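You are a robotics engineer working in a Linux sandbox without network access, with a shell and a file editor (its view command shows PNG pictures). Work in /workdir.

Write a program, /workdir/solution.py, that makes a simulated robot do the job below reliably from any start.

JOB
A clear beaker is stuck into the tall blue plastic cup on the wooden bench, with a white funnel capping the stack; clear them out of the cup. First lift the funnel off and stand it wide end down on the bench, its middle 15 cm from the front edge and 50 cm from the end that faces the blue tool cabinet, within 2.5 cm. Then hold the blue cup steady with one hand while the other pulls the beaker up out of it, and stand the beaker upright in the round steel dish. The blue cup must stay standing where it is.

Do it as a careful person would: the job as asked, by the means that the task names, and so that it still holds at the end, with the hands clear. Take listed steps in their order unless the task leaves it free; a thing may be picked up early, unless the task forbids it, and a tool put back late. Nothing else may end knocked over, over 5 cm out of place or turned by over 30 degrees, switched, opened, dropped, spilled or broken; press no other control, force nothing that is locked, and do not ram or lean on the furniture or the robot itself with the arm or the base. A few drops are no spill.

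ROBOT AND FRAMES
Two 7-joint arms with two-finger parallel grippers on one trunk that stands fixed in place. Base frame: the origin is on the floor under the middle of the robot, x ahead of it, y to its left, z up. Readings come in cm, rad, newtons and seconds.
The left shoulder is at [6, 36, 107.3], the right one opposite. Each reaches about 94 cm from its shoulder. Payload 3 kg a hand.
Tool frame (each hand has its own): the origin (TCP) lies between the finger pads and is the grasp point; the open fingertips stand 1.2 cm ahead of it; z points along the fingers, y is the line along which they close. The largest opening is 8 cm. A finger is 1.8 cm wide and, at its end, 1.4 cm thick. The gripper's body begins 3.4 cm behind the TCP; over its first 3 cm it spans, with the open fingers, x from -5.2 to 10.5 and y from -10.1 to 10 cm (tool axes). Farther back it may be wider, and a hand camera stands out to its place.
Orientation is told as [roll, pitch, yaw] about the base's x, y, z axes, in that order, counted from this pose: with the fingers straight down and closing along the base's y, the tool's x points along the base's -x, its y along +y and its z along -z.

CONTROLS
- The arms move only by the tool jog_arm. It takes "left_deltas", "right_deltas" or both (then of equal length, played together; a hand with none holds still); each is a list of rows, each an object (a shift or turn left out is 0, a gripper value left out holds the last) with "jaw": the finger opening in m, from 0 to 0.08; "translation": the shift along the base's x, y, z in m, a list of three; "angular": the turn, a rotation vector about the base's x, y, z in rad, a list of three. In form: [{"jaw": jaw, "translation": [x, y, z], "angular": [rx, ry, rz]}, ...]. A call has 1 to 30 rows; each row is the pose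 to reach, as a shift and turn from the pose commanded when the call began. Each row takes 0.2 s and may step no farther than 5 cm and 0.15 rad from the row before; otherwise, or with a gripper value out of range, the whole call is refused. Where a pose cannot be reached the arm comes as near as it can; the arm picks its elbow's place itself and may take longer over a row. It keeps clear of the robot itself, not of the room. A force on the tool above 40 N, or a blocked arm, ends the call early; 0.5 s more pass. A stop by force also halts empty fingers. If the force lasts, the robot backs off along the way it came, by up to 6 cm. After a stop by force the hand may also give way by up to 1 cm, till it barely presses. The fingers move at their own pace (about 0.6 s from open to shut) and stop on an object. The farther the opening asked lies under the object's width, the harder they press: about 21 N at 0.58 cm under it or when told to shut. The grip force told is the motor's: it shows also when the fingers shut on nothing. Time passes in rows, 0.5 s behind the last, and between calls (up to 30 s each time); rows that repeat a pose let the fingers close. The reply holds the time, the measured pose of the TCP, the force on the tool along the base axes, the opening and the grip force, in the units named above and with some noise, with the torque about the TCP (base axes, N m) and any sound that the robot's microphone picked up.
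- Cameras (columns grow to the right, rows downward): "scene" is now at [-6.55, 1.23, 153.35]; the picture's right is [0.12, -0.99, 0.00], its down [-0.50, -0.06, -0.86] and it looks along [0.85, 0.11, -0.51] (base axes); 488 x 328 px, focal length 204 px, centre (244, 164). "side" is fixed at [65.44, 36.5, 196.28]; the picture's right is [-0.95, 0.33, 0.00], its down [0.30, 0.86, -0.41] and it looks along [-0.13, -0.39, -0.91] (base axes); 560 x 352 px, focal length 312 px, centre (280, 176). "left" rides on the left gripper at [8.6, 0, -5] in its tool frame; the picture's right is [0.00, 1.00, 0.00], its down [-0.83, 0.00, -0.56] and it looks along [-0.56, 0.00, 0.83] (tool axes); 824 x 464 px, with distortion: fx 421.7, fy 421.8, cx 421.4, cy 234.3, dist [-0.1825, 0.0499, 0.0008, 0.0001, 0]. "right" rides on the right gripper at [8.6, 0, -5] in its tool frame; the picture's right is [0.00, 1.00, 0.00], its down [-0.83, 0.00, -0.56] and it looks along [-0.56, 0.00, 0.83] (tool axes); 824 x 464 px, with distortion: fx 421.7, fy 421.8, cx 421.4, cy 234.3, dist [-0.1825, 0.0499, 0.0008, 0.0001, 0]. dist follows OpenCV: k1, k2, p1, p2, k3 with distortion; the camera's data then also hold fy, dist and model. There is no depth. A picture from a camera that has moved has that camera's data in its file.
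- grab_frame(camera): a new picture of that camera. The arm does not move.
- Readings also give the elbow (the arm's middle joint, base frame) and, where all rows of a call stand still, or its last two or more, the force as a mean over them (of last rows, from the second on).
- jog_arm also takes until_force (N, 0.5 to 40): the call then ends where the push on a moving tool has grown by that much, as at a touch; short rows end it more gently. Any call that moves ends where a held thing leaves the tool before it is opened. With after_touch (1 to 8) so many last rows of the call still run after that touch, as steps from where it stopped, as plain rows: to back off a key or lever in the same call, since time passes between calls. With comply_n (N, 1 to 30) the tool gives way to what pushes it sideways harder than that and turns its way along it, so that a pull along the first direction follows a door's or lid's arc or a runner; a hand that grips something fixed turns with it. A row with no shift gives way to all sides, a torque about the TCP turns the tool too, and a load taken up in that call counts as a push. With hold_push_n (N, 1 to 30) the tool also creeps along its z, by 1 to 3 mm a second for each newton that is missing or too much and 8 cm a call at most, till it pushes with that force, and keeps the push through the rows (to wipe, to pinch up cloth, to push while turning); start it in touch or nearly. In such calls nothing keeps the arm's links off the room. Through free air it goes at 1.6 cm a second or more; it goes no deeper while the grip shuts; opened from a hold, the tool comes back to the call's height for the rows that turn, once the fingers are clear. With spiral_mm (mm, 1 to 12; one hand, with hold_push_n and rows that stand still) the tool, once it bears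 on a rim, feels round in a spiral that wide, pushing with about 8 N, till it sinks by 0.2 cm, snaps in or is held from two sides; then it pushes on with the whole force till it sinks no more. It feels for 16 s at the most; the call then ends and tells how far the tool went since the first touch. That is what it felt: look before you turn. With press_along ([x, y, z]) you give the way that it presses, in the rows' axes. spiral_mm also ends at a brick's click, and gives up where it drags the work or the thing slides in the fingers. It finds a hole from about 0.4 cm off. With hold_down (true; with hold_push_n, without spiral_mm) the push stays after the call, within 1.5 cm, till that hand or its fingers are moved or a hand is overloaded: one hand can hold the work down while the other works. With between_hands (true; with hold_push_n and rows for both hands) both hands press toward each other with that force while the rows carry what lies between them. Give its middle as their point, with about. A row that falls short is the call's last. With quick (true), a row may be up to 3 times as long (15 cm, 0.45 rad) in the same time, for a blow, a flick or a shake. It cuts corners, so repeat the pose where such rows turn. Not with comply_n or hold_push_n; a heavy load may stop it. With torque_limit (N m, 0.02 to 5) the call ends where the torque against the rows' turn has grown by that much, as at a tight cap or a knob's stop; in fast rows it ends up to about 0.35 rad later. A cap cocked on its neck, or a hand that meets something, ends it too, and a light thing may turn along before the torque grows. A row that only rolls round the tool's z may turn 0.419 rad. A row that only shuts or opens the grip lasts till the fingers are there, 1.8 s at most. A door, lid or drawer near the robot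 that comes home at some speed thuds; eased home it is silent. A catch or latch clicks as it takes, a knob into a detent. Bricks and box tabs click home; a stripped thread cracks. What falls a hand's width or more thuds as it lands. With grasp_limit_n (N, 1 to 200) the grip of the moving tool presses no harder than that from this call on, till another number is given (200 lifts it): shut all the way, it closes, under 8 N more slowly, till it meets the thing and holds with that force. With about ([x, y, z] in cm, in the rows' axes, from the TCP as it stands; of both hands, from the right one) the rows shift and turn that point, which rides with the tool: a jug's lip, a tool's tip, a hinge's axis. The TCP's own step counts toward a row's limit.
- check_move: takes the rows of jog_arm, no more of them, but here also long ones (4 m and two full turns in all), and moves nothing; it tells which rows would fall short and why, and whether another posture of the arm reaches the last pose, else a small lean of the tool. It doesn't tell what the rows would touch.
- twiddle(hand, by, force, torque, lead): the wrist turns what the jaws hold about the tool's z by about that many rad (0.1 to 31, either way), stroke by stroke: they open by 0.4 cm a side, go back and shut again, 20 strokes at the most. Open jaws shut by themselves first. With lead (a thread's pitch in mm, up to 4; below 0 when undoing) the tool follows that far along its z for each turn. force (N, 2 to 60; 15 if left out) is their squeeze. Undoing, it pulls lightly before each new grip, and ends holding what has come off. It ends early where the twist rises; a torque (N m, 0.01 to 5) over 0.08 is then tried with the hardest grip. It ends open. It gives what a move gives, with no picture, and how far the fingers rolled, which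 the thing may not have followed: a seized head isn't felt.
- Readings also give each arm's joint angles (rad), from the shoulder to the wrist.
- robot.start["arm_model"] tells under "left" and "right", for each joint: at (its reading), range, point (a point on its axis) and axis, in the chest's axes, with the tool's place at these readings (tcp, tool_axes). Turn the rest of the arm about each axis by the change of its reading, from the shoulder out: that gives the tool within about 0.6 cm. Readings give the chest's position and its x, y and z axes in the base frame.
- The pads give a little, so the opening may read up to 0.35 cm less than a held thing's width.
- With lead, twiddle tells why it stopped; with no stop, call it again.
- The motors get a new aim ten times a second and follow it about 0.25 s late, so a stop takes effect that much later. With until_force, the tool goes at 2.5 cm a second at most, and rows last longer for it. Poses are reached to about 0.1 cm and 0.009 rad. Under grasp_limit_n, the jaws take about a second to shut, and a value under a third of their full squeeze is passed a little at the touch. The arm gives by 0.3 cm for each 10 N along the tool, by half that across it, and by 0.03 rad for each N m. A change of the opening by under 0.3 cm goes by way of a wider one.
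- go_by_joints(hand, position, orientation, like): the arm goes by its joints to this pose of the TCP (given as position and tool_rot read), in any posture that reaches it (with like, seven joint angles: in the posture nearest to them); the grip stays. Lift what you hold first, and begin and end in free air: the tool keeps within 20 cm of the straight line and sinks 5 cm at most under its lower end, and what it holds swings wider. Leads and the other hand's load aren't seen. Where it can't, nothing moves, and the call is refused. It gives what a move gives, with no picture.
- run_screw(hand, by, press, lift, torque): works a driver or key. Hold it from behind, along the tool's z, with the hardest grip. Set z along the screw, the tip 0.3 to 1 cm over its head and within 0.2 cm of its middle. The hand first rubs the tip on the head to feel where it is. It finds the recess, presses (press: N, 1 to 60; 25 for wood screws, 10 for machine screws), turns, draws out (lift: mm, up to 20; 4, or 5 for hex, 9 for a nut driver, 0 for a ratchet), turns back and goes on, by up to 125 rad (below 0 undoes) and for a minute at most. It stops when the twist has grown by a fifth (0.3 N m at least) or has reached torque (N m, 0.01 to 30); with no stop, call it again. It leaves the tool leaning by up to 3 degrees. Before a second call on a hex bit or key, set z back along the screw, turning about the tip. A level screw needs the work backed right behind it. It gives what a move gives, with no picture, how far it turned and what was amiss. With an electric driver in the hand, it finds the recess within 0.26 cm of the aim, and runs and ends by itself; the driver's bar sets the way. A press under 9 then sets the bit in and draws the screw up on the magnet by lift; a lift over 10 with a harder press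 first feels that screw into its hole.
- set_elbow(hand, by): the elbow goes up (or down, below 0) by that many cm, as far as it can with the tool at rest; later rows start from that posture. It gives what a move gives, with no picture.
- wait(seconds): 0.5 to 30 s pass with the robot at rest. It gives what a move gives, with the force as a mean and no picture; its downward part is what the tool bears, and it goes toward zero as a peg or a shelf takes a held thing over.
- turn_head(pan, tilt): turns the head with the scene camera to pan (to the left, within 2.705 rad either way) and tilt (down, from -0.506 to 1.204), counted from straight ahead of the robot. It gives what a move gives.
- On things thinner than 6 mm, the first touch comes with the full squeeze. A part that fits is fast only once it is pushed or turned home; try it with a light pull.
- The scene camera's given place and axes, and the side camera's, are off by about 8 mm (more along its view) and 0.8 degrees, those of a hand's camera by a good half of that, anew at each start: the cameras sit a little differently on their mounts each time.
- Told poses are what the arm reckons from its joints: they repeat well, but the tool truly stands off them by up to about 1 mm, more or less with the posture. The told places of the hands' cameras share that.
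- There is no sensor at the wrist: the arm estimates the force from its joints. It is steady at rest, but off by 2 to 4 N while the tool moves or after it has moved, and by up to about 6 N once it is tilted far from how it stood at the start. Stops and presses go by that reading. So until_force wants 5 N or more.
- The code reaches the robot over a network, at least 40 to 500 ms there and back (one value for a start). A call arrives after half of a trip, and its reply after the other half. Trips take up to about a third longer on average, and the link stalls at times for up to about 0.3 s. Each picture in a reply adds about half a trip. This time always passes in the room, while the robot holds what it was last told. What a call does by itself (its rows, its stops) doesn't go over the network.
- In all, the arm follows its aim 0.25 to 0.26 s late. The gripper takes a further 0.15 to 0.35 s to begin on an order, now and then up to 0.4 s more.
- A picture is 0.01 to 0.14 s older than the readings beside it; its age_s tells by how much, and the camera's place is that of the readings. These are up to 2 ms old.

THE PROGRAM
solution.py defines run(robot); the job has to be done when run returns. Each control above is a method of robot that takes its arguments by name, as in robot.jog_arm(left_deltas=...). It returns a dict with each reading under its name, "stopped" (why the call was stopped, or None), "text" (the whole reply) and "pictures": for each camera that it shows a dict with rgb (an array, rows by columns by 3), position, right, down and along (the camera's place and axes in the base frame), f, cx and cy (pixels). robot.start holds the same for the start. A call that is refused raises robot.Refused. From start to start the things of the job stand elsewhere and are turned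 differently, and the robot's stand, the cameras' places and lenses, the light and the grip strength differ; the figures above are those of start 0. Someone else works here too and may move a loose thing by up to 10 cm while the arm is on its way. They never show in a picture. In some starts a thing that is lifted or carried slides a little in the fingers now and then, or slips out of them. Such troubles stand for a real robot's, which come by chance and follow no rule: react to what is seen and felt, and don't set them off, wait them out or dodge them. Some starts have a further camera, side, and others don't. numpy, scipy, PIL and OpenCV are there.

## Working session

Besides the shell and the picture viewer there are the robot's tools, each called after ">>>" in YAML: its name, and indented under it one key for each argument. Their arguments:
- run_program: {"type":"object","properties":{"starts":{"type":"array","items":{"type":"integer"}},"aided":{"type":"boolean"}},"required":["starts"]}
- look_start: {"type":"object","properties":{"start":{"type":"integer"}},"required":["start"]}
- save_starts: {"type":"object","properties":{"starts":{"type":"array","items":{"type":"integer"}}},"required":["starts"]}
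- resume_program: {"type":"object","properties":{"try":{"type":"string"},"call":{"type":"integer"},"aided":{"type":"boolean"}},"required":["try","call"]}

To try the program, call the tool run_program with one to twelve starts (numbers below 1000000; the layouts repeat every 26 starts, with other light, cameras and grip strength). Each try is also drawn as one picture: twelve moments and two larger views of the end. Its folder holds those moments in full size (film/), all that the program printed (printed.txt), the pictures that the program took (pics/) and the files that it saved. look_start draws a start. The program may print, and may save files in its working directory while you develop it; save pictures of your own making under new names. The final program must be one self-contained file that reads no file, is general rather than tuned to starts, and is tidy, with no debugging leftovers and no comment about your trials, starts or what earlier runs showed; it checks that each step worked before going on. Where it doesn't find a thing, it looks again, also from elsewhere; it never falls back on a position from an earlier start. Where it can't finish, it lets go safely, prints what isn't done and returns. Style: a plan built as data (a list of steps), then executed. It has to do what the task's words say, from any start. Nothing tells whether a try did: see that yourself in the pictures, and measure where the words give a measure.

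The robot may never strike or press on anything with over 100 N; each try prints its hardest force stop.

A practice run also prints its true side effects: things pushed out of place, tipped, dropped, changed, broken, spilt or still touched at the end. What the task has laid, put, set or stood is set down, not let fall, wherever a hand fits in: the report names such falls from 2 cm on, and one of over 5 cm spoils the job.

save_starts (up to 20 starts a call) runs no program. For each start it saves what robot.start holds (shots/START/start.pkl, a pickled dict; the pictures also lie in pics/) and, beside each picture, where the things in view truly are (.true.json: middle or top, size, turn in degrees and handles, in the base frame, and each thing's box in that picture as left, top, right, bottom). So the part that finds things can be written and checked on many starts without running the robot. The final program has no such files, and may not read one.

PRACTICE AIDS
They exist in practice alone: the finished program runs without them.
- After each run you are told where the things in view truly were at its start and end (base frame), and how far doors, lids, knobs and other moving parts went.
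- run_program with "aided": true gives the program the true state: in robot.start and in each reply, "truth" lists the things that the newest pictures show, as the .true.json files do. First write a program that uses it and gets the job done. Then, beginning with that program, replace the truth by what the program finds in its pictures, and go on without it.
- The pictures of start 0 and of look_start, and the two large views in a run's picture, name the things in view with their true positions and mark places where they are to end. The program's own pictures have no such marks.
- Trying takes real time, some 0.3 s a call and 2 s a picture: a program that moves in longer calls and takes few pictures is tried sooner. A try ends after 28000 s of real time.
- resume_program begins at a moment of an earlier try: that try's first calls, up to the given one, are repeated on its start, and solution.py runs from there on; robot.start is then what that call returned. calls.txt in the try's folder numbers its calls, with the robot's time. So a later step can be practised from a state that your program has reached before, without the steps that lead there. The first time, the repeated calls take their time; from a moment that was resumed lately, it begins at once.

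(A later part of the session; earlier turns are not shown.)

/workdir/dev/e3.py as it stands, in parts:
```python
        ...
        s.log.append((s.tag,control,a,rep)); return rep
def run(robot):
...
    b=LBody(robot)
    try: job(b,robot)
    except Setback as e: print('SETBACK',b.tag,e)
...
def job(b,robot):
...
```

>>> run_program:
  starts: [21,6,23,7]
  aided: true

```text
start 21: the program ran to its end; ended at 110 s after 59 calls; force stops 0; side effects: none; picture: runs/005_start21/film.png
truly, at the start (base frame, cm): funnel middle [92.0, 4.9, 115.2], turned 67.0 degrees; side bench top top [86.5, -5.0, 90.0], turned -90.0 degrees; water cup middle [91.6, 4.0, 97.5], turned 67.0 degrees; lab beaker middle [91.5, 3.8, 107.3], turned 67.0 degrees; steel dish middle [71.3, 32.4, 93.0], turned -44.0 degrees
truly, at the end (base frame, cm): funnel middle [69.1, -29.1, 96.2], turned 59.0 degrees; side bench top top [86.5, -5.0, 90.0], turned -90.0 degrees; water cup middle [91.5, 4.0, 97.5], turned 67.0 degrees; lab beaker middle [71.4, 32.3, 95.1], turned 119.0 degrees; steel dish middle [71.3, 32.4, 93.0], turned -44.0 degrees
truly, parts that move: spray bottle trigger turns from 0 (shut) to 20 (open) degrees: -0 at the start, -0 to -0 on the way, -0 at the end; right side bench drawer slides from 0 (shut) to 415 (open) mm: 0 at the start, 0 to 0 on the way, 0 at the end; torch switch slides from 0 (shut) to 10 (open) mm: 0 at the start, 0 to 0 on the way, 0 at the end; left side bench drawer slides from 0 (shut) to 415 (open) mm: 0 at the start, 0 to 0 on the way, 0 at the end
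    funnel left cost 1.57 {'heading': -17.3, 'dip': 22.2, 'up': 1.0, 'turn': -7.6} [ 0.48  0.9  -0.21  0.95  0.17  0.13 -3.14]
    funnel None
transit left 1 [-0.04 -0.01  0.03  0.   -0.12 -0.    0.1 ]
funnel grip 1.64 31.9
funnel touch stop stopped in row 8 (left hand): the force on the tool changed by as much [ 0.   -0.02  0.8 ] [2.0, -1.6, 1.9]
transit left 2 [ 0.    0.   -0.   -0.    0.    0.    0.01]
    beaker left cost 1.96 {'heading': -26.0, 'dip': 37.2, 'up': 0.3, 'turn': -18.6} [ 0.49  0.92 -0.23  0.95  0.52  0.39 -0.4 ]
    cup right cost 3.97 {'heading': 50.0, 'dip': 4.6, 'up': 0.0, 'height': 12.1, 'short': 0.2} [ 0.04  1.52  1.37  0.71  0.3   0.13 -1.7 ]
    beaker None
transit right 2 [-0.    0.   -0.02  0.01 -0.14  0.    0.14]
cup grip 12.124326489533818 7.52 31.6 [-0.    0.01  0.01 -0.   -0.04 -0.    0.03]
    beaker left cost 2.27 {'heading': -15.1, 'dip': 38.3, 'up': 0.6, 'turn': 54.3} [ 0.27  0.92  0.16  0.94 -0.41  0.4  -2.8 ]
transit left 1 [-0.02  0.    0.03 -0.01 -0.03  0.01  0.02]
beaker grip 7.27 31.9 spout rel -97.85546830929763
  pull 0.6 -2.0 [102.4, 112.1] [90.0, 105.0] 7.27
  pull -2.6 0.6 [102.5, 112.2] [90.1, 105.1] 7.27
  pull -6.8 3.6 [102.7, 112.5] [90.3, 105.3] 7.27
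  pull -2.8 -2.3 [103.3, 113.0] [90.1, 105.1] 7.27
  pull -1.1 -0.3 [103.4, 113.1] [90.0, 105.0] 7.27
  pull -0.2 -1.0 [103.5, 113.2] [90.0, 105.0] 7.27
transit right 2 [-0.02  0.    0.01  0.    0.01 -0.01 -0.01]
beaker touch stop stopped in row 7 (left hand): the force on the tool changed by as much [0.01 0.   0.86] [-0.7, -0.4, 1.9]
transit left 1 [ 0.01 -0.   -0.   -0.   -0.    0.    0.  ]

start 6: the program ran to its end; ended at 113 s after 56 calls; force stops 0; side effects: none; picture: runs/005_start6/film.png
truly, at the start (base frame, cm): funnel middle [83.1, -19.5, 115.2], turned -66.0 degrees; side bench top top [81.5, 0.0, 90.0], turned -90.0 degrees; water cup middle [82.7, -18.6, 97.5], turned -66.0 degrees; lab beaker middle [82.6, -18.4, 107.3], turned -66.0 degrees; steel dish middle [75.5, 3.5, 93.0], turned 137.0 degrees
truly, at the end (base frame, cm): funnel middle [63.8, -25.9, 96.2], turned -74.0 degrees; side bench top top [81.5, 0.0, 90.0], turned -90.0 degrees; water cup middle [82.7, -18.7, 97.5], turned -66.0 degrees; lab beaker middle [75.4, 3.7, 95.1], turned -56.0 degrees; steel dish middle [75.5, 3.5, 93.0], turned 137.0 degrees
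truly, parts that move: spray bottle trigger turns from 0 (shut) to 20 (open) degrees: -0 at the start, -0 to -0 on the way, -0 at the end; right side bench drawer slides from 0 (shut) to 415 (open) mm: 0 at the start, 0 to 0 on the way, 0 at the end; torch switch slides from 0 (shut) to 10 (open) mm: 0 at the start, 0 to 0 on the way, 0 at the end; left side bench drawer slides from 0 (shut) to 415 (open) mm: 0 at the start, 0 to 0 on the way, 0 at the end
    funnel None
    funnel right cost 0.56 {'heading': 22.9, 'dip': 58.6, 'up': 0.3, 'turn': -8.1} [ 0.2   0.45  0.01  1.33  0.13  0.83 -0.26]
transit right 1 [ 0.02  0.   -0.03 -0.01  0.    0.01  0.  ]
funnel grip 1.68 26.6
funnel touch stop stopped in row 7 (right hand): the force on the tool changed by as muc [0.02 0.01 0.85] [-1.8, 0.7, -0.7]
transit right 1 [-0.01  0.    0.01  0.    0.01  0.   -0.01]
    beaker None
    beaker right cost 1.50 {'heading': 63.6, 'dip': 43.1, 'up': 0.2, 'turn': 11.9} [ 0.07  0.53  0.05  1.41  0.86  0.9  -1.45]
    cup left cost 3.76 {'heading': -45.9, 'dip': 16.2, 'up': 0.2, 'height': 10.8, 'short': 0.1} [ 0.35  1.32  0.72  0.83 -0.   -0.13 -0.72]
transit left 1 [ 0.   -0.01 -0.01  0.   -0.02  0.01  0.03]
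cup grip 10.826609088575063 7.28 26.8 [-0.    0.   -0.    0.   -0.03 -0.    0.03]
    beaker right cost 1.51 {'heading': -41.4, 'dip': 42.5, 'up': 0.7, 'turn': 9.0} [ 0.2   0.57  0.21  1.36 -1.02  1.03 -1.6 ]
transit right 1 [ 0.04  0.   -0.05 -0.    0.02 -0.   -0.01]
beaker grip 7.0 26.8 spout rel 155.36715214159676
  pull -4.4 1.8 [102.6, 112.1] [90.1, 105.1] 7.0
  pull -7.1 3.7 [102.7, 112.2] [90.2, 105.2] 7.0
  pull -9.3 7.5 [102.9, 112.4] [90.3, 105.4] 7.0
  pull -2.2 2.6 [103.3, 112.8] [90.0, 105.0] 7.0
  pull -2.6 1.5 [103.5, 113.0] [90.0, 105.0] 7.0
  pull -2.9 1.4 [103.6, 113.2] [90.0, 105.0] 7.0
transit left 2 [-0.03  0.    0.02  0.    0.01 -0.01 -0.01]
beaker touch stop stopped in row 8 (right hand): the force on the tool changed by as muc [0.01 0.04 0.69] [-1.1, -0.4, -0.9]
transit right 1 [ 0. -0.  0.  0.  0. -0.  0.]

start 23: the program ran to its end; ended at 96 s after 54 calls; force stops 0; side effects: none; picture: runs/005_start23/film.png
truly, at the start (base frame, cm): funnel middle [63.2, -13.1, 115.2], turned 175.0 degrees; side bench top top [81.5, 0.0, 90.0], turned -90.0 degrees; water cup middle [64.2, -13.2, 97.5], turned 175.0 degrees; lab beaker middle [64.4, -13.2, 107.3], turned 175.0 degrees; steel dish middle [60.1, 17.0, 93.0], turned -94.0 degrees
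truly, at the end (base frame, cm): funnel middle [62.5, -25.1, 96.2], turned -179.0 degrees; side bench top top [81.5, 0.0, 90.0], turned -90.0 degrees; water cup middle [64.2, -13.2, 97.5], turned 175.0 degrees; lab beaker middle [60.2, 17.1, 95.1], turned -180.0 degrees; steel dish middle [60.1, 17.0, 93.0], turned -94.0 degrees
truly, parts that move: spray bottle trigger turns from 0 (shut) to 20 (open) degrees: -0 at the start, -0 to -0 on the way, -0 at the end; torch switch slides from 0 (shut) to 10 (open) mm: 0 at the start, 0 to 0 on the way, 0 at the end; right side bench drawer slides from 0 (shut) to 415 (open) mm: 0 at the start, 0 to 0 on the way, 0 at the end; left side bench drawer slides from 0 (shut) to 415 (open) mm: 0 at the start, 0 to 0 on the way, 0 at the end
    funnel left cost 1.29 {'heading': -7.2, 'dip': 31.4, 'up': 0.6, 'turn': 26.7} [ 1.12  0.33 -0.44  1.66 -0.96  0.5  -1.79]
    funnel right cost 0.46 {'heading': 57.8, 'dip': 62.3, 'up': 0.5, 'turn': 6.5} [ 0.69 -0.01 -0.38  1.9   0.38  0.91 -0.89]
transit right 1 [-0.04  0.    0.04 -0.    0.01  0.   -0.01]
funnel grip 1.68 28.8
funnel touch stop stopped in row 7 (right hand): the force on the tool changed by as muc [0.03 0.02 0.86] [-0.4, 1.3, 1.8]
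transit right 1 [-0.  0.  0. -0.  0.  0.  0.]
    beaker left cost 1.54 {'heading': -96.9, 'dip': 43.2, 'up': 0.0, 'turn': -8.8} [ 0.53  0.49  0.04  1.46  0.88  0.99 -1.56]
    cup right cost 1.59 {'heading': -39.4, 'dip': 0.5, 'up': 0.6, 'height': 7.3, 'short': 0.0} [ 1.09  0.52 -0.43  2.06 -1.59  1.29 -0.59]
    beaker right cost 1.54 {'heading': 63.3, 'dip': 43.7, 'up': 0.2, 'turn': 13.0} [ 0.4   0.01 -0.11  2.14  1.04  0.66 -1.56]
    cup left cost 1.54 {'heading': -114.2, 'dip': 0.0, 'up': 0.7, 'height': 9.9, 'short': 0.0} [0.35 0.91 0.11 1.28 1.5  1.53 0.96]
transit left 1 [-0.01  0.01  0.02 -0.01 -0.01 -0.    0.  ]
cup grip 9.861607236026376 7.29 28.5 [ 0.    0.01 -0.   -0.01  0.    0.01 -0.  ]
    beaker right cost 1.52 {'heading': 95.9, 'dip': 40.6, 'up': 0.5, 'turn': 7.9} [ 0.53  0.21 -0.42  1.85  1.    1.29  1.19]
transit right 1 [-0.04 -0.    0.04  0.   -0.01 -0.01  0.01]
beaker grip 7.2 28.7 spout rel -100.87463802014867
  pull -1.7 -3.1 [102.5, 112.1] [90.1, 105.1] 7.2
  pull -4.8 -0.3 [102.7, 112.3] [90.2, 105.2] 7.2
  pull -6.8 1.7 [102.8, 112.5] [90.3, 105.4] 7.2
  pull 1.4 -3.7 [103.3, 112.9] [90.0, 105.0] 7.2
  pull 1.7 -4.5 [103.4, 113.0] [90.0, 105.0] 7.2
  pull 1.8 -4.8 [103.6, 113.2] [90.0, 105.0] 7.2
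transit left 1 [-0.03  0.    0.01  0.    0.01 -0.   -0.02]
beaker touch stop stopped in row 7 (right hand): the force on the tool changed by as muc [-0.03  0.05  0.83] [-1.6, 1.7, 3.1]
transit right 2 [ 0. -0.  0.  0. -0. -0. -0.]

start 7: the program ran to its end; ended at 110 s after 54 calls; force stops 0; side effects: none; picture: runs/005_start7/film.png
truly, at the start (base frame, cm): funnel middle [52.4, 24.4, 115.2], turned -170.0 degrees; side bench top top [81.5, 0.0, 90.0], turned -90.0 degrees; water cup middle [53.4, 24.6, 97.5], turned -170.0 degrees; lab beaker middle [53.6, 24.6, 107.3], turned -170.0 degrees; steel dish middle [58.8, 55.8, 93.0], turned 47.0 degrees
truly, at the end (base frame, cm): funnel middle [63.0, -24.1, 96.2], turned 119.0 degrees; side bench top top [81.5, 0.0, 90.0], turned -90.0 degrees; water cup middle [53.4, 24.6, 97.5], turned -171.0 degrees; lab beaker middle [58.9, 55.9, 95.1], turned -137.0 degrees; steel dish middle [58.8, 55.8, 93.0], turned 47.0 degrees
truly, parts that move: left side bench drawer slides from 0 (shut) to 415 (open) mm: 0 at the start, 0 to 0 on the way, 0 at the end; right side bench drawer slides from 0 (shut) to 415 (open) mm: 0 at the start, 0 to 0 on the way, 0 at the end; torch switch slides from 0 (shut) to 10 (open) mm: 0 at the start, 0 to 0 on the way, 0 at the end; spray bottle trigger turns from 0 (shut) to 20 (open) degrees: -0 at the start, -0 to -0 on the way, -0 at the end
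    funnel left cost 0.50 {'heading': 61.0, 'dip': 53.3, 'up': 0.8, 'turn': -71.4} [ 0.51 -0.28 -0.04  2.15 -0.68  1.31 -1.41]
    funnel right cost 0.56 {'heading': 40.8, 'dip': 61.7, 'up': 0.1, 'turn': -36.7} [ 0.97  0.42 -0.06  1.36 -0.1   0.89  0.25]
transit left 1 [-0.01  0.    0.01 -0.    0.    0.    0.  ]
funnel grip 1.68 24.0
funnel touch stop stopped in row 7 (left hand): the force on the tool changed by as much [ 0.   -0.02  0.83] [0.5, 1.1, 2.5]
transit left 1 [-0.01  0.    0.    0.    0.01 -0.    0.  ]
    beaker left cost 1.52 {'heading': -88.0, 'dip': 43.4, 'up': 0.0, 'turn': 25.7} [-0.06 -0.21  0.02  2.31  0.89  1.22 -1.98]
    cup right cost 1.30 {'heading': 110.0, 'dip': 0.0, 'up': 0.9, 'height': 7.3, 'short': 0.0} [ 0.74  0.8  -0.09  1.52  1.84  1.38  0.81]
    beaker None
transit right 1 [-0.04 -0.    0.05  0.   -0.02 -0.02 -0.  ]
cup grip 7.287957580155429 7.05 24.1 [-0.03 -0.    0.05 -0.   -0.02 -0.02 -0.01]
    beaker left cost 1.51 {'heading': -88.0, 'dip': 43.8, 'up': 0.9, 'turn': 33.5} [ 0.01 -0.21 -0.04  2.31  0.87  1.21  1.17]
transit left 1 [ 0.02  0.   -0.01 -0.   -0.   -0.    0.  ]
beaker grip 7.3 23.7 spout rel 96.98602696078564
  pull -2.2 3.9 [102.5, 112.1] [90.0, 105.0] 7.3
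  pull -4.7 6.8 [102.6, 112.3] [90.2, 105.2] 7.3
  pull -6.6 9.0 [102.8, 112.4] [90.3, 105.3] 7.3
  pull -1.5 3.9 [103.2, 112.9] [90.0, 105.0] 7.3
  pull -1.0 3.5 [103.4, 113.0] [90.0, 105.0] 7.3
  pull -1.1 3.3 [103.5, 113.2] [90.0, 105.0] 7.3
transit right 1 [-0.03  0.01  0.01  0.    0.01 -0.   -0.01]
beaker touch stop stopped in row 8 (left hand): the force on the tool changed by as much [0.03 0.04 0.82] [0.8, 1.6, 0.8]
transit left 1 [-0.01  0.    0.01 -0.    0.01  0.   -0.  ]
```

```bash
cd /workdir; ls; ls runs; sed -i "s/^def run(robot):/def run(robot):\n    import builtins,io; global print; buf=io.StringIO(); print=lambda *a,**k: builtins.print(*a,file=buf)/; s/^    pickle.dump(b.log,open('log.pkl','wb'))/    pickle.dump(b.log,open('log.pkl','wb')); open('out.txt','w').write(buf.getvalue())/; s/(10.2-hh)/(9.85-hh)/g" dev/e3.py; cat src/a_head.py src/c_arm.py src/d_body.py dev/e3.py > solution.py; python3 -m py_compile solution.py && echo ok
```

```text
dev
pics
runs
shots
solution.py
src
start0
tools_list.py
003_start0
004_start0
005_start21
005_start23
005_start6
005_start7
ok
```

>>> run_program:
  starts: [1,2,3,4,5,8,9,10]
  aided: true

```text
start 1: the program ran to its end; ended at 91 s after 53 calls; force stops 0; side effects: none; picture: runs/006_start1/film.png
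truly, at the start (base frame, cm): funnel middle [56.3, 10.9, 115.2], turned 19.0 degrees; side bench top top [81.5, 0.0, 90.0], turned -90.0 degrees; water cup middle [55.3, 10.6, 97.5], turned 19.0 degrees; lab beaker middle [55.1, 10.5, 107.3], turned 19.0 degrees; steel dish middle [66.1, 26.3, 93.0], turned -70.0 degrees
truly, at the end (base frame, cm): funnel middle [64.5, -25.5, 96.2], turned -19.0 degrees; side bench top top [81.5, 0.0, 90.0], turned -90.0 degrees; water cup middle [55.3, 10.5, 97.5], turned 20.0 degrees; lab beaker middle [65.9, 26.5, 95.1], turned 28.0 degrees; steel dish middle [66.1, 26.3, 93.0], turned -70.0 degrees
truly, parts that move: right side bench drawer slides from 0 (shut) to 415 (open) mm: 0 at the start, 0 to 0 on the way, 0 at the end; torch switch slides from 0 (shut) to 10 (open) mm: 0 at the start, 0 to 0 on the way, 0 at the end; spray bottle trigger turns from 0 (shut) to 20 (open) degrees: -0 at the start, -0 to -0 on the way, -0 at the end; left side bench drawer slides from 0 (shut) to 415 (open) mm: 0 at the start, 0 to 0 on the way, 0 at the end

start 2: the program ran to its end; ended at 112 s after 57 calls; force stops 0; side effects: none; picture: runs/006_start2/film.png
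truly, at the start (base frame, cm): funnel middle [87.9, 5.4, 115.2], turned -137.0 degrees; side bench top top [81.5, -5.0, 90.0], turned -90.0 degrees; water cup middle [88.6, 6.1, 97.5], turned -137.0 degrees; lab beaker middle [88.7, 6.2, 107.3], turned -137.0 degrees; steel dish middle [73.8, 38.9, 93.0], turned -28.0 degrees
truly, at the end (base frame, cm): funnel middle [62.6, -30.3, 96.2], turned -162.0 degrees; side bench top top [81.5, -5.0, 90.0], turned -90.0 degrees; water cup middle [88.6, 6.1, 97.5], turned -137.0 degrees; lab beaker middle [74.0, 38.9, 95.1], turned -140.0 degrees; steel dish middle [73.8, 38.9, 93.0], turned -28.0 degrees
truly, parts that move: spray bottle trigger turns from 0 (shut) to 20 (open) degrees: -0 at the start, -0 to -0 on the way, -0 at the end; right side bench drawer slides from 0 (shut) to 415 (open) mm: 0 at the start, 0 to 0 on the way, 0 at the end; torch switch slides from 0 (shut) to 10 (open) mm: 0 at the start, 0 to 0 on the way, 0 at the end; left side bench drawer slides from 0 (shut) to 415 (open) mm: 0 at the start, 0 to 0 on the way, 0 at the end

start 3: the program ran to its end; ended at 104 s after 58 calls; force stops 0; side effects: none; picture: runs/006_start3/film.png
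truly, at the start (base frame, cm): funnel middle [85.6, 10.8, 115.2], turned 24.0 degrees; side bench top top [86.5, -5.0, 90.0], turned -90.0 degrees; water cup middle [84.7, 10.4, 97.5], turned 24.0 degrees; lab beaker middle [84.5, 10.3, 107.3], turned 24.0 degrees; steel dish middle [59.7, 24.2, 93.0], turned -171.0 degrees
truly, at the end (base frame, cm): funnel middle [69.4, -30.3, 96.2], turned -27.0 degrees; side bench top top [86.5, -5.0, 90.0], turned -90.0 degrees; water cup middle [84.8, 10.4, 97.5], turned 24.0 degrees; lab beaker middle [59.6, 24.1, 95.1], turned 57.0 degrees; steel dish middle [59.7, 24.2, 93.0], turned -171.0 degrees
truly, parts that move: spray bottle trigger turns from 0 (shut) to 20 (open) degrees: -0 at the start, -0 to -0 on the way, -0 at the end; right side bench drawer slides from 0 (shut) to 415 (open) mm: 0 at the start, 0 to 0 on the way, 0 at the end; torch switch slides from 0 (shut) to 10 (open) mm: 0 at the start, 0 to 0 on the way, 0 at the end; left side bench drawer slides from 0 (shut) to 415 (open) mm: 0 at the start, 0 to 0 on the way, 0 at the end

start 4: the program ran to its end; ended at 88 s after 41 calls; force stops 0; side effects: beaker is still touched; picture: runs/006_start4/film.png
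truly, at the start (base frame, cm): funnel middle [65.9, -15.1, 115.2], turned -125.0 degrees; side bench top top [81.5, -5.0, 90.0], turned -90.0 degrees; water cup middle [66.5, -14.2, 97.5], turned -125.0 degrees; lab beaker middle [66.6, -14.1, 107.3], turned -125.0 degrees; steel dish middle [73.9, 39.0, 93.0], turned -7.0 degrees
truly, at the end (base frame, cm): funnel middle [62.6, -30.7, 96.2], turned -144.0 degrees; side bench top top [81.5, -5.0, 90.0], turned -90.0 degrees; water cup middle [66.6, -14.2, 97.5], turned -125.0 degrees; lab beaker middle [66.7, -14.1, 112.3], turned -125.0 degrees; steel dish middle [73.9, 39.0, 93.0], turned -7.0 degrees; sponge middle [78.0, -38.0, 91.6]; right side bench drawer middle [68.8, -37.9, 77.8], slid to 0.0 (shut 0.0, open 41.5); spray bottle trigger middle [101.0, -34.4, 112.5], turned to -0.0 degrees (shut 0.0, open 20.0); sample card middle [100.0, -15.0, 90.0], turned 180.0 degrees
truly, parts that move: spray bottle trigger turns from 0 (shut) to 20 (open) degrees: -0 at the start, -0 to -0 on the way, -0 at the end; right side bench drawer slides from 0 (shut) to 415 (open) mm: 0 at the start, 0 to 0 on the way, 0 at the end; left side bench drawer slides from 0 (shut) to 415 (open) mm: 0 at the start, 0 to 0 on the way, 0 at the end

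start 5: the program ran to its end; ended at 109 s after 56 calls; force stops 0; side effects: none; picture: runs/006_start5/film.png
truly, at the start (base frame, cm): funnel middle [80.5, 0.8, 115.2], turned -93.0 degrees; side bench top top [81.5, 0.0, 90.0], turned -90.0 degrees; water cup middle [80.6, 1.8, 97.5], turned -93.0 degrees; lab beaker middle [80.6, 2.0, 107.3], turned -93.0 degrees; steel dish middle [63.5, 0.1, 93.0], turned -40.0 degrees
truly, at the end (base frame, cm): funnel middle [63.2, -26.0, 96.2], turned -111.0 degrees; side bench top top [81.5, 0.0, 90.0], turned -90.0 degrees; water cup middle [80.5, 1.8, 97.5], turned -93.0 degrees; lab beaker middle [63.5, 0.3, 95.1], turned -76.0 degrees; steel dish middle [63.5, 0.1, 93.0], turned -40.0 degrees
truly, parts that move: spray bottle trigger turns from 0 (shut) to 20 (open) degrees: -0 at the start, -0 to -0 on the way, -0 at the end; right side bench drawer slides from 0 (shut) to 415 (open) mm: 0 at the start, 0 to 0 on the way, 0 at the end; torch switch slides from 0 (shut) to 10 (open) mm: 0 at the start, 0 to 0 on the way, 0 at the end; left side bench drawer slides from 0 (shut) to 415 (open) mm: 0 at the start, 0 to 0 on the way, 0 at the end

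start 8: the program ran to its end; ended at 92 s after 57 calls; force stops 0; side effects: none; picture: runs/006_start8/film.png
truly, at the start (base frame, cm): funnel middle [74.2, -6.5, 115.2], turned -59.0 degrees; side bench top top [81.5, -5.0, 90.0], turned -90.0 degrees; water cup middle [73.7, -5.6, 97.5], turned -59.0 degrees; lab beaker middle [73.6, -5.5, 107.3], turned -59.0 degrees; steel dish middle [69.7, 28.0, 93.0], turned -36.0 degrees
truly, at the end (base frame, cm): funnel middle [63.7, -31.0, 96.2], turned -81.0 degrees; side bench top top [81.5, -5.0, 90.0], turned -90.0 degrees; water cup middle [73.7, -5.6, 97.5], turned -59.0 degrees; lab beaker middle [69.6, 28.1, 95.1], turned -53.0 degrees; steel dish middle [69.7, 28.0, 93.0], turned -36.0 degrees
truly, parts that move: spray bottle trigger turns from 0 (shut) to 20 (open) degrees: -0 at the start, -0 to -0 on the way, -0 at the end; right side bench drawer slides from 0 (shut) to 415 (open) mm: 0 at the start, 0 to 0 on the way, 0 at the end; left side bench drawer slides from 0 (shut) to 415 (open) mm: 0 at the start, 0 to 0 on the way, 0 at the end

start 9: the program ran to its end; ended at 74 s after 41 calls; force stops 0; side effects: beaker is still touched; picture: runs/006_start9/film.png
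truly, at the start (base frame, cm): funnel middle [72.4, -11.7, 115.2], turned -90.0 degrees; side bench top top [81.5, 0.0, 90.0], turned -90.0 degrees; water cup middle [72.4, -10.7, 97.5], turned -90.0 degrees; lab beaker middle [72.4, -10.6, 107.3], turned -90.0 degrees; steel dish middle [84.4, 50.8, 93.0], turned -141.0 degrees
truly, at the end (base frame, cm): funnel middle [63.4, -26.1, 96.2], turned -97.0 degrees; side bench top top [81.5, 0.0, 90.0], turned -90.0 degrees; water cup middle [72.4, -10.7, 97.5], turned -90.0 degrees; lab beaker middle [72.4, -10.5, 112.3], turned -90.0 degrees; steel dish middle [84.4, 50.8, 93.0], turned -141.0 degrees; sponge middle [78.0, -33.0, 91.6]; spray bottle trigger middle [101.0, -29.4, 112.5], turned to -0.0 degrees (shut 0.0, open 20.0); sample card middle [100.0, -10.0, 90.0], turned 180.0 degrees; right side bench drawer middle [68.8, -32.9, 77.8], slid to 0.0 (shut 0.0, open 41.5); spray bottle middle [101.0, -33.0, 103.5], turned -90.0 degrees; ink pad middle [103.4, 16.0, 90.8], turned -90.0 degrees
truly, parts that move: spray bottle trigger turns from 0 (shut) to 20 (open) degrees: -0 at the start, -0 to -0 on the way, -0 at the end; right side bench drawer slides from 0 (shut) to 415 (open) mm: 0 at the start, 0 to 0 on the way, 0 at the end; torch switch slides from 0 (shut) to 10 (open) mm: 0 at the start, 0 to 0 on the way, 0 at the end; left side bench drawer slides from 0 (shut) to 415 (open) mm: 0 at the start, 0 to 0 on the way, 0 at the end

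start 10: the program ran to its end; ended at 121 s after 57 calls; force stops 0; side effects: none; picture: runs/006_start10/film.png
truly, at the start (base frame, cm): funnel middle [75.2, 2.5, 115.2], turned -22.0 degrees; side bench top top [86.5, 0.0, 90.0], turned -90.0 degrees; water cup middle [74.3, 2.9, 97.5], turned -22.0 degrees; lab beaker middle [74.1, 2.9, 107.3], turned -22.0 degrees; steel dish middle [79.6, 57.8, 93.0], turned 136.0 degrees
truly, at the end (base frame, cm): funnel middle [69.5, -25.4, 96.2], turned -30.0 degrees; side bench top top [86.5, 0.0, 90.0], turned -90.0 degrees; water cup middle [74.3, 2.9, 97.5], turned -22.0 degrees; lab beaker middle [79.6, 57.8, 95.1], turned 20.0 degrees; steel dish middle [79.6, 57.8, 93.0], turned 136.0 degrees
truly, parts that move: spray bottle trigger turns from 0 (shut) to 20 (open) degrees: -0 at the start, -0 to -0 on the way, -0 at the end; right side bench drawer slides from 0 (shut) to 415 (open) mm: 0 at the start, 0 to 0 on the way, 0 at the end; torch switch slides from 0 (shut) to 10 (open) mm: 0 at the start, 0 to 0 on the way, 0 at the end; left side bench drawer slides from 0 (shut) to 415 (open) mm: 0 at the start, 0 to 0 on the way, 0 at the end
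```

```bash
cd /workdir; ls; ls src dev runs; wc -l src/* dev/e3.py; cat runs/006_start4/out.txt | tail -30; echo ------; cat runs/006_start9/out.txt | tail -30
```

```text
__pycache__
dev
pics
runs
shots
solution.py
src
start0
tools_list.py
dev:
base0.py
cam.py
e1.py
e2.py
e3.py
kin0.py
kin1.py
m1.png
m2.png
m3.png
mont.py
t1.py
t2.py
t3.py
t4.py
t5.py
t6.py
trace.py

runs:
003_start0
004_start0
005_start21
005_start23
005_start6
005_start7
006_start1
006_start10
006_start2
006_start3
006_start4
006_start5
006_start8
006_start9

src:
a_head.py
c_arm.py
d_body.py
   59 src/a_head.py
  226 src/c_arm.py
   80 src/d_body.py
  126 dev/e3.py
  491 total
    funnel left cost 1.03 {'heading': -16.1, 'dip': 32.3, 'up': 1.0, 'turn': 17.6} [ 1.1   0.39 -0.48  1.61 -0.72  0.31 -2.09]
    funnel right cost 0.45 {'heading': 59.0, 'dip': 63.5, 'up': 0.5, 'turn': -13.9} [ 0.17  0.06  0.11  1.81  0.37  0.96 -0.92]
transit right 1 [ 0.03 -0.   -0.03  0.   -0.   -0.    0.01]
funnel grip 1.68 22.1
funnel touch stop stopped in row 7 (right hand): the force on the tool changed by as muc [-0.03  0.    0.84] [2.6, 3.9, 0.6]
transit right 1 [-0.01 -0.    0.    0.    0.   -0.    0.  ]
    beaker left cost 1.86 {'heading': -91.3, 'dip': 38.1, 'up': 0.2, 'turn': 21.1} [ 0.52  0.53  0.07  1.43  0.98  0.9  -1.56]
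    cup right cost 1.76 {'heading': -26.3, 'dip': 0.7, 'up': 0.5, 'height': 7.0, 'short': 0.1} [ 1.13  0.49 -0.57  2.13 -1.87  1.1  -0.45]
    beaker None
transit right 2 [-0.05 -0.01  0.05  0.   -0.01  0.01 -0.  ]
cup grip 7.020883655150737 7.05 21.6 [-0.05 -0.02  0.06  0.01 -0.02  0.02 -0.01]
    beaker left cost 1.87 {'heading': -84.4, 'dip': 38.2, 'up': 0.2, 'turn': 16.1} [ 0.55  0.49  0.06  1.51  1.    0.76 -1.5 ]
transit left 1 [ 0.03  0.   -0.03 -0.01  0.01  0.01 -0.01]
beaker grip 6.92 21.6 spout rel 139.38594014441344
  pull -2.3 5.0 [102.5, 112.1] [90.0, 105.1] 6.92
  pull -5.4 8.1 [102.7, 112.2] [90.2, 105.2] 6.92
  pull -7.5 10.3 [102.8, 112.3] [90.2, 105.3] 6.92
  pull -0.5 4.4 [103.3, 112.8] [90.0, 105.0] 6.92
  pull -0.3 3.1 [103.4, 113.0] [90.0, 105.0] 6.92
  pull -1.2 3.6 [103.6, 113.1] [90.0, 105.0] 6.92
SETBACK transit no route
------
    funnel left cost 0.65 {'heading': -14.2, 'dip': 42.4, 'up': 0.5, 'turn': -5.7} [ 0.78  0.47 -0.18  1.41 -0.43  0.52 -2.45]
    funnel right cost 0.49 {'heading': 18.3, 'dip': 62.0, 'up': 0.0, 'turn': -7.3} [ 0.64  0.21 -0.3   1.66  0.06  0.79  0.01]
transit right 1 [-0.11 -0.    0.11  0.   -0.01 -0.    0.  ]
funnel grip 1.64 29.1
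funnel touch stop stopped in row 8 (right hand): the force on the tool changed by as muc [ 0.03 -0.04  0.79] [-1.4, -1.3, -1.5]
transit right 1 [-0. -0.  0.  0.  0. -0. -0.]
    beaker left cost 1.87 {'heading': -80.7, 'dip': 40.2, 'up': 0.1, 'turn': 44.1} [ 0.24  0.61  0.38  1.37  0.68  0.73 -1.32]
    cup right cost 1.47 {'heading': -41.8, 'dip': 0.0, 'up': 0.8, 'height': 7.0, 'short': 0.0} [ 1.2   0.84 -0.71  1.72 -1.35  1.09 -0.74]
    beaker None
transit right 2 [-0.02 -0.01  0.03 -0.   -0.01  0.02  0.  ]
cup grip 6.987849262588726 7.0 29.1 [-0.03 -0.02  0.04 -0.   -0.02  0.02  0.  ]
    beaker left cost 1.87 {'heading': -78.0, 'dip': 39.2, 'up': 0.1, 'turn': 31.6} [ 0.35  0.58  0.24  1.4   0.82  0.71 -1.36]
transit left 1 [ 0.    0.   -0.01 -0.01  0.    0.01  0.  ]
beaker grip 6.88 29.5 spout rel 167.96435574185546
  pull -3.3 -3.9 [102.6, 112.1] [90.0, 105.1] 6.88
  pull -6.4 -1.2 [102.7, 112.2] [90.1, 105.2] 6.88
  pull -9.7 1.4 [102.8, 112.3] [90.3, 105.3] 6.88
  pull 0.5 -3.9 [103.4, 112.9] [90.0, 105.0] 6.88
  pull 0.4 -3.9 [103.5, 113.0] [90.0, 105.0] 6.88
  pull -0.8 -4.1 [103.7, 113.2] [90.0, 105.0] 6.88
SETBACK transit no route
```

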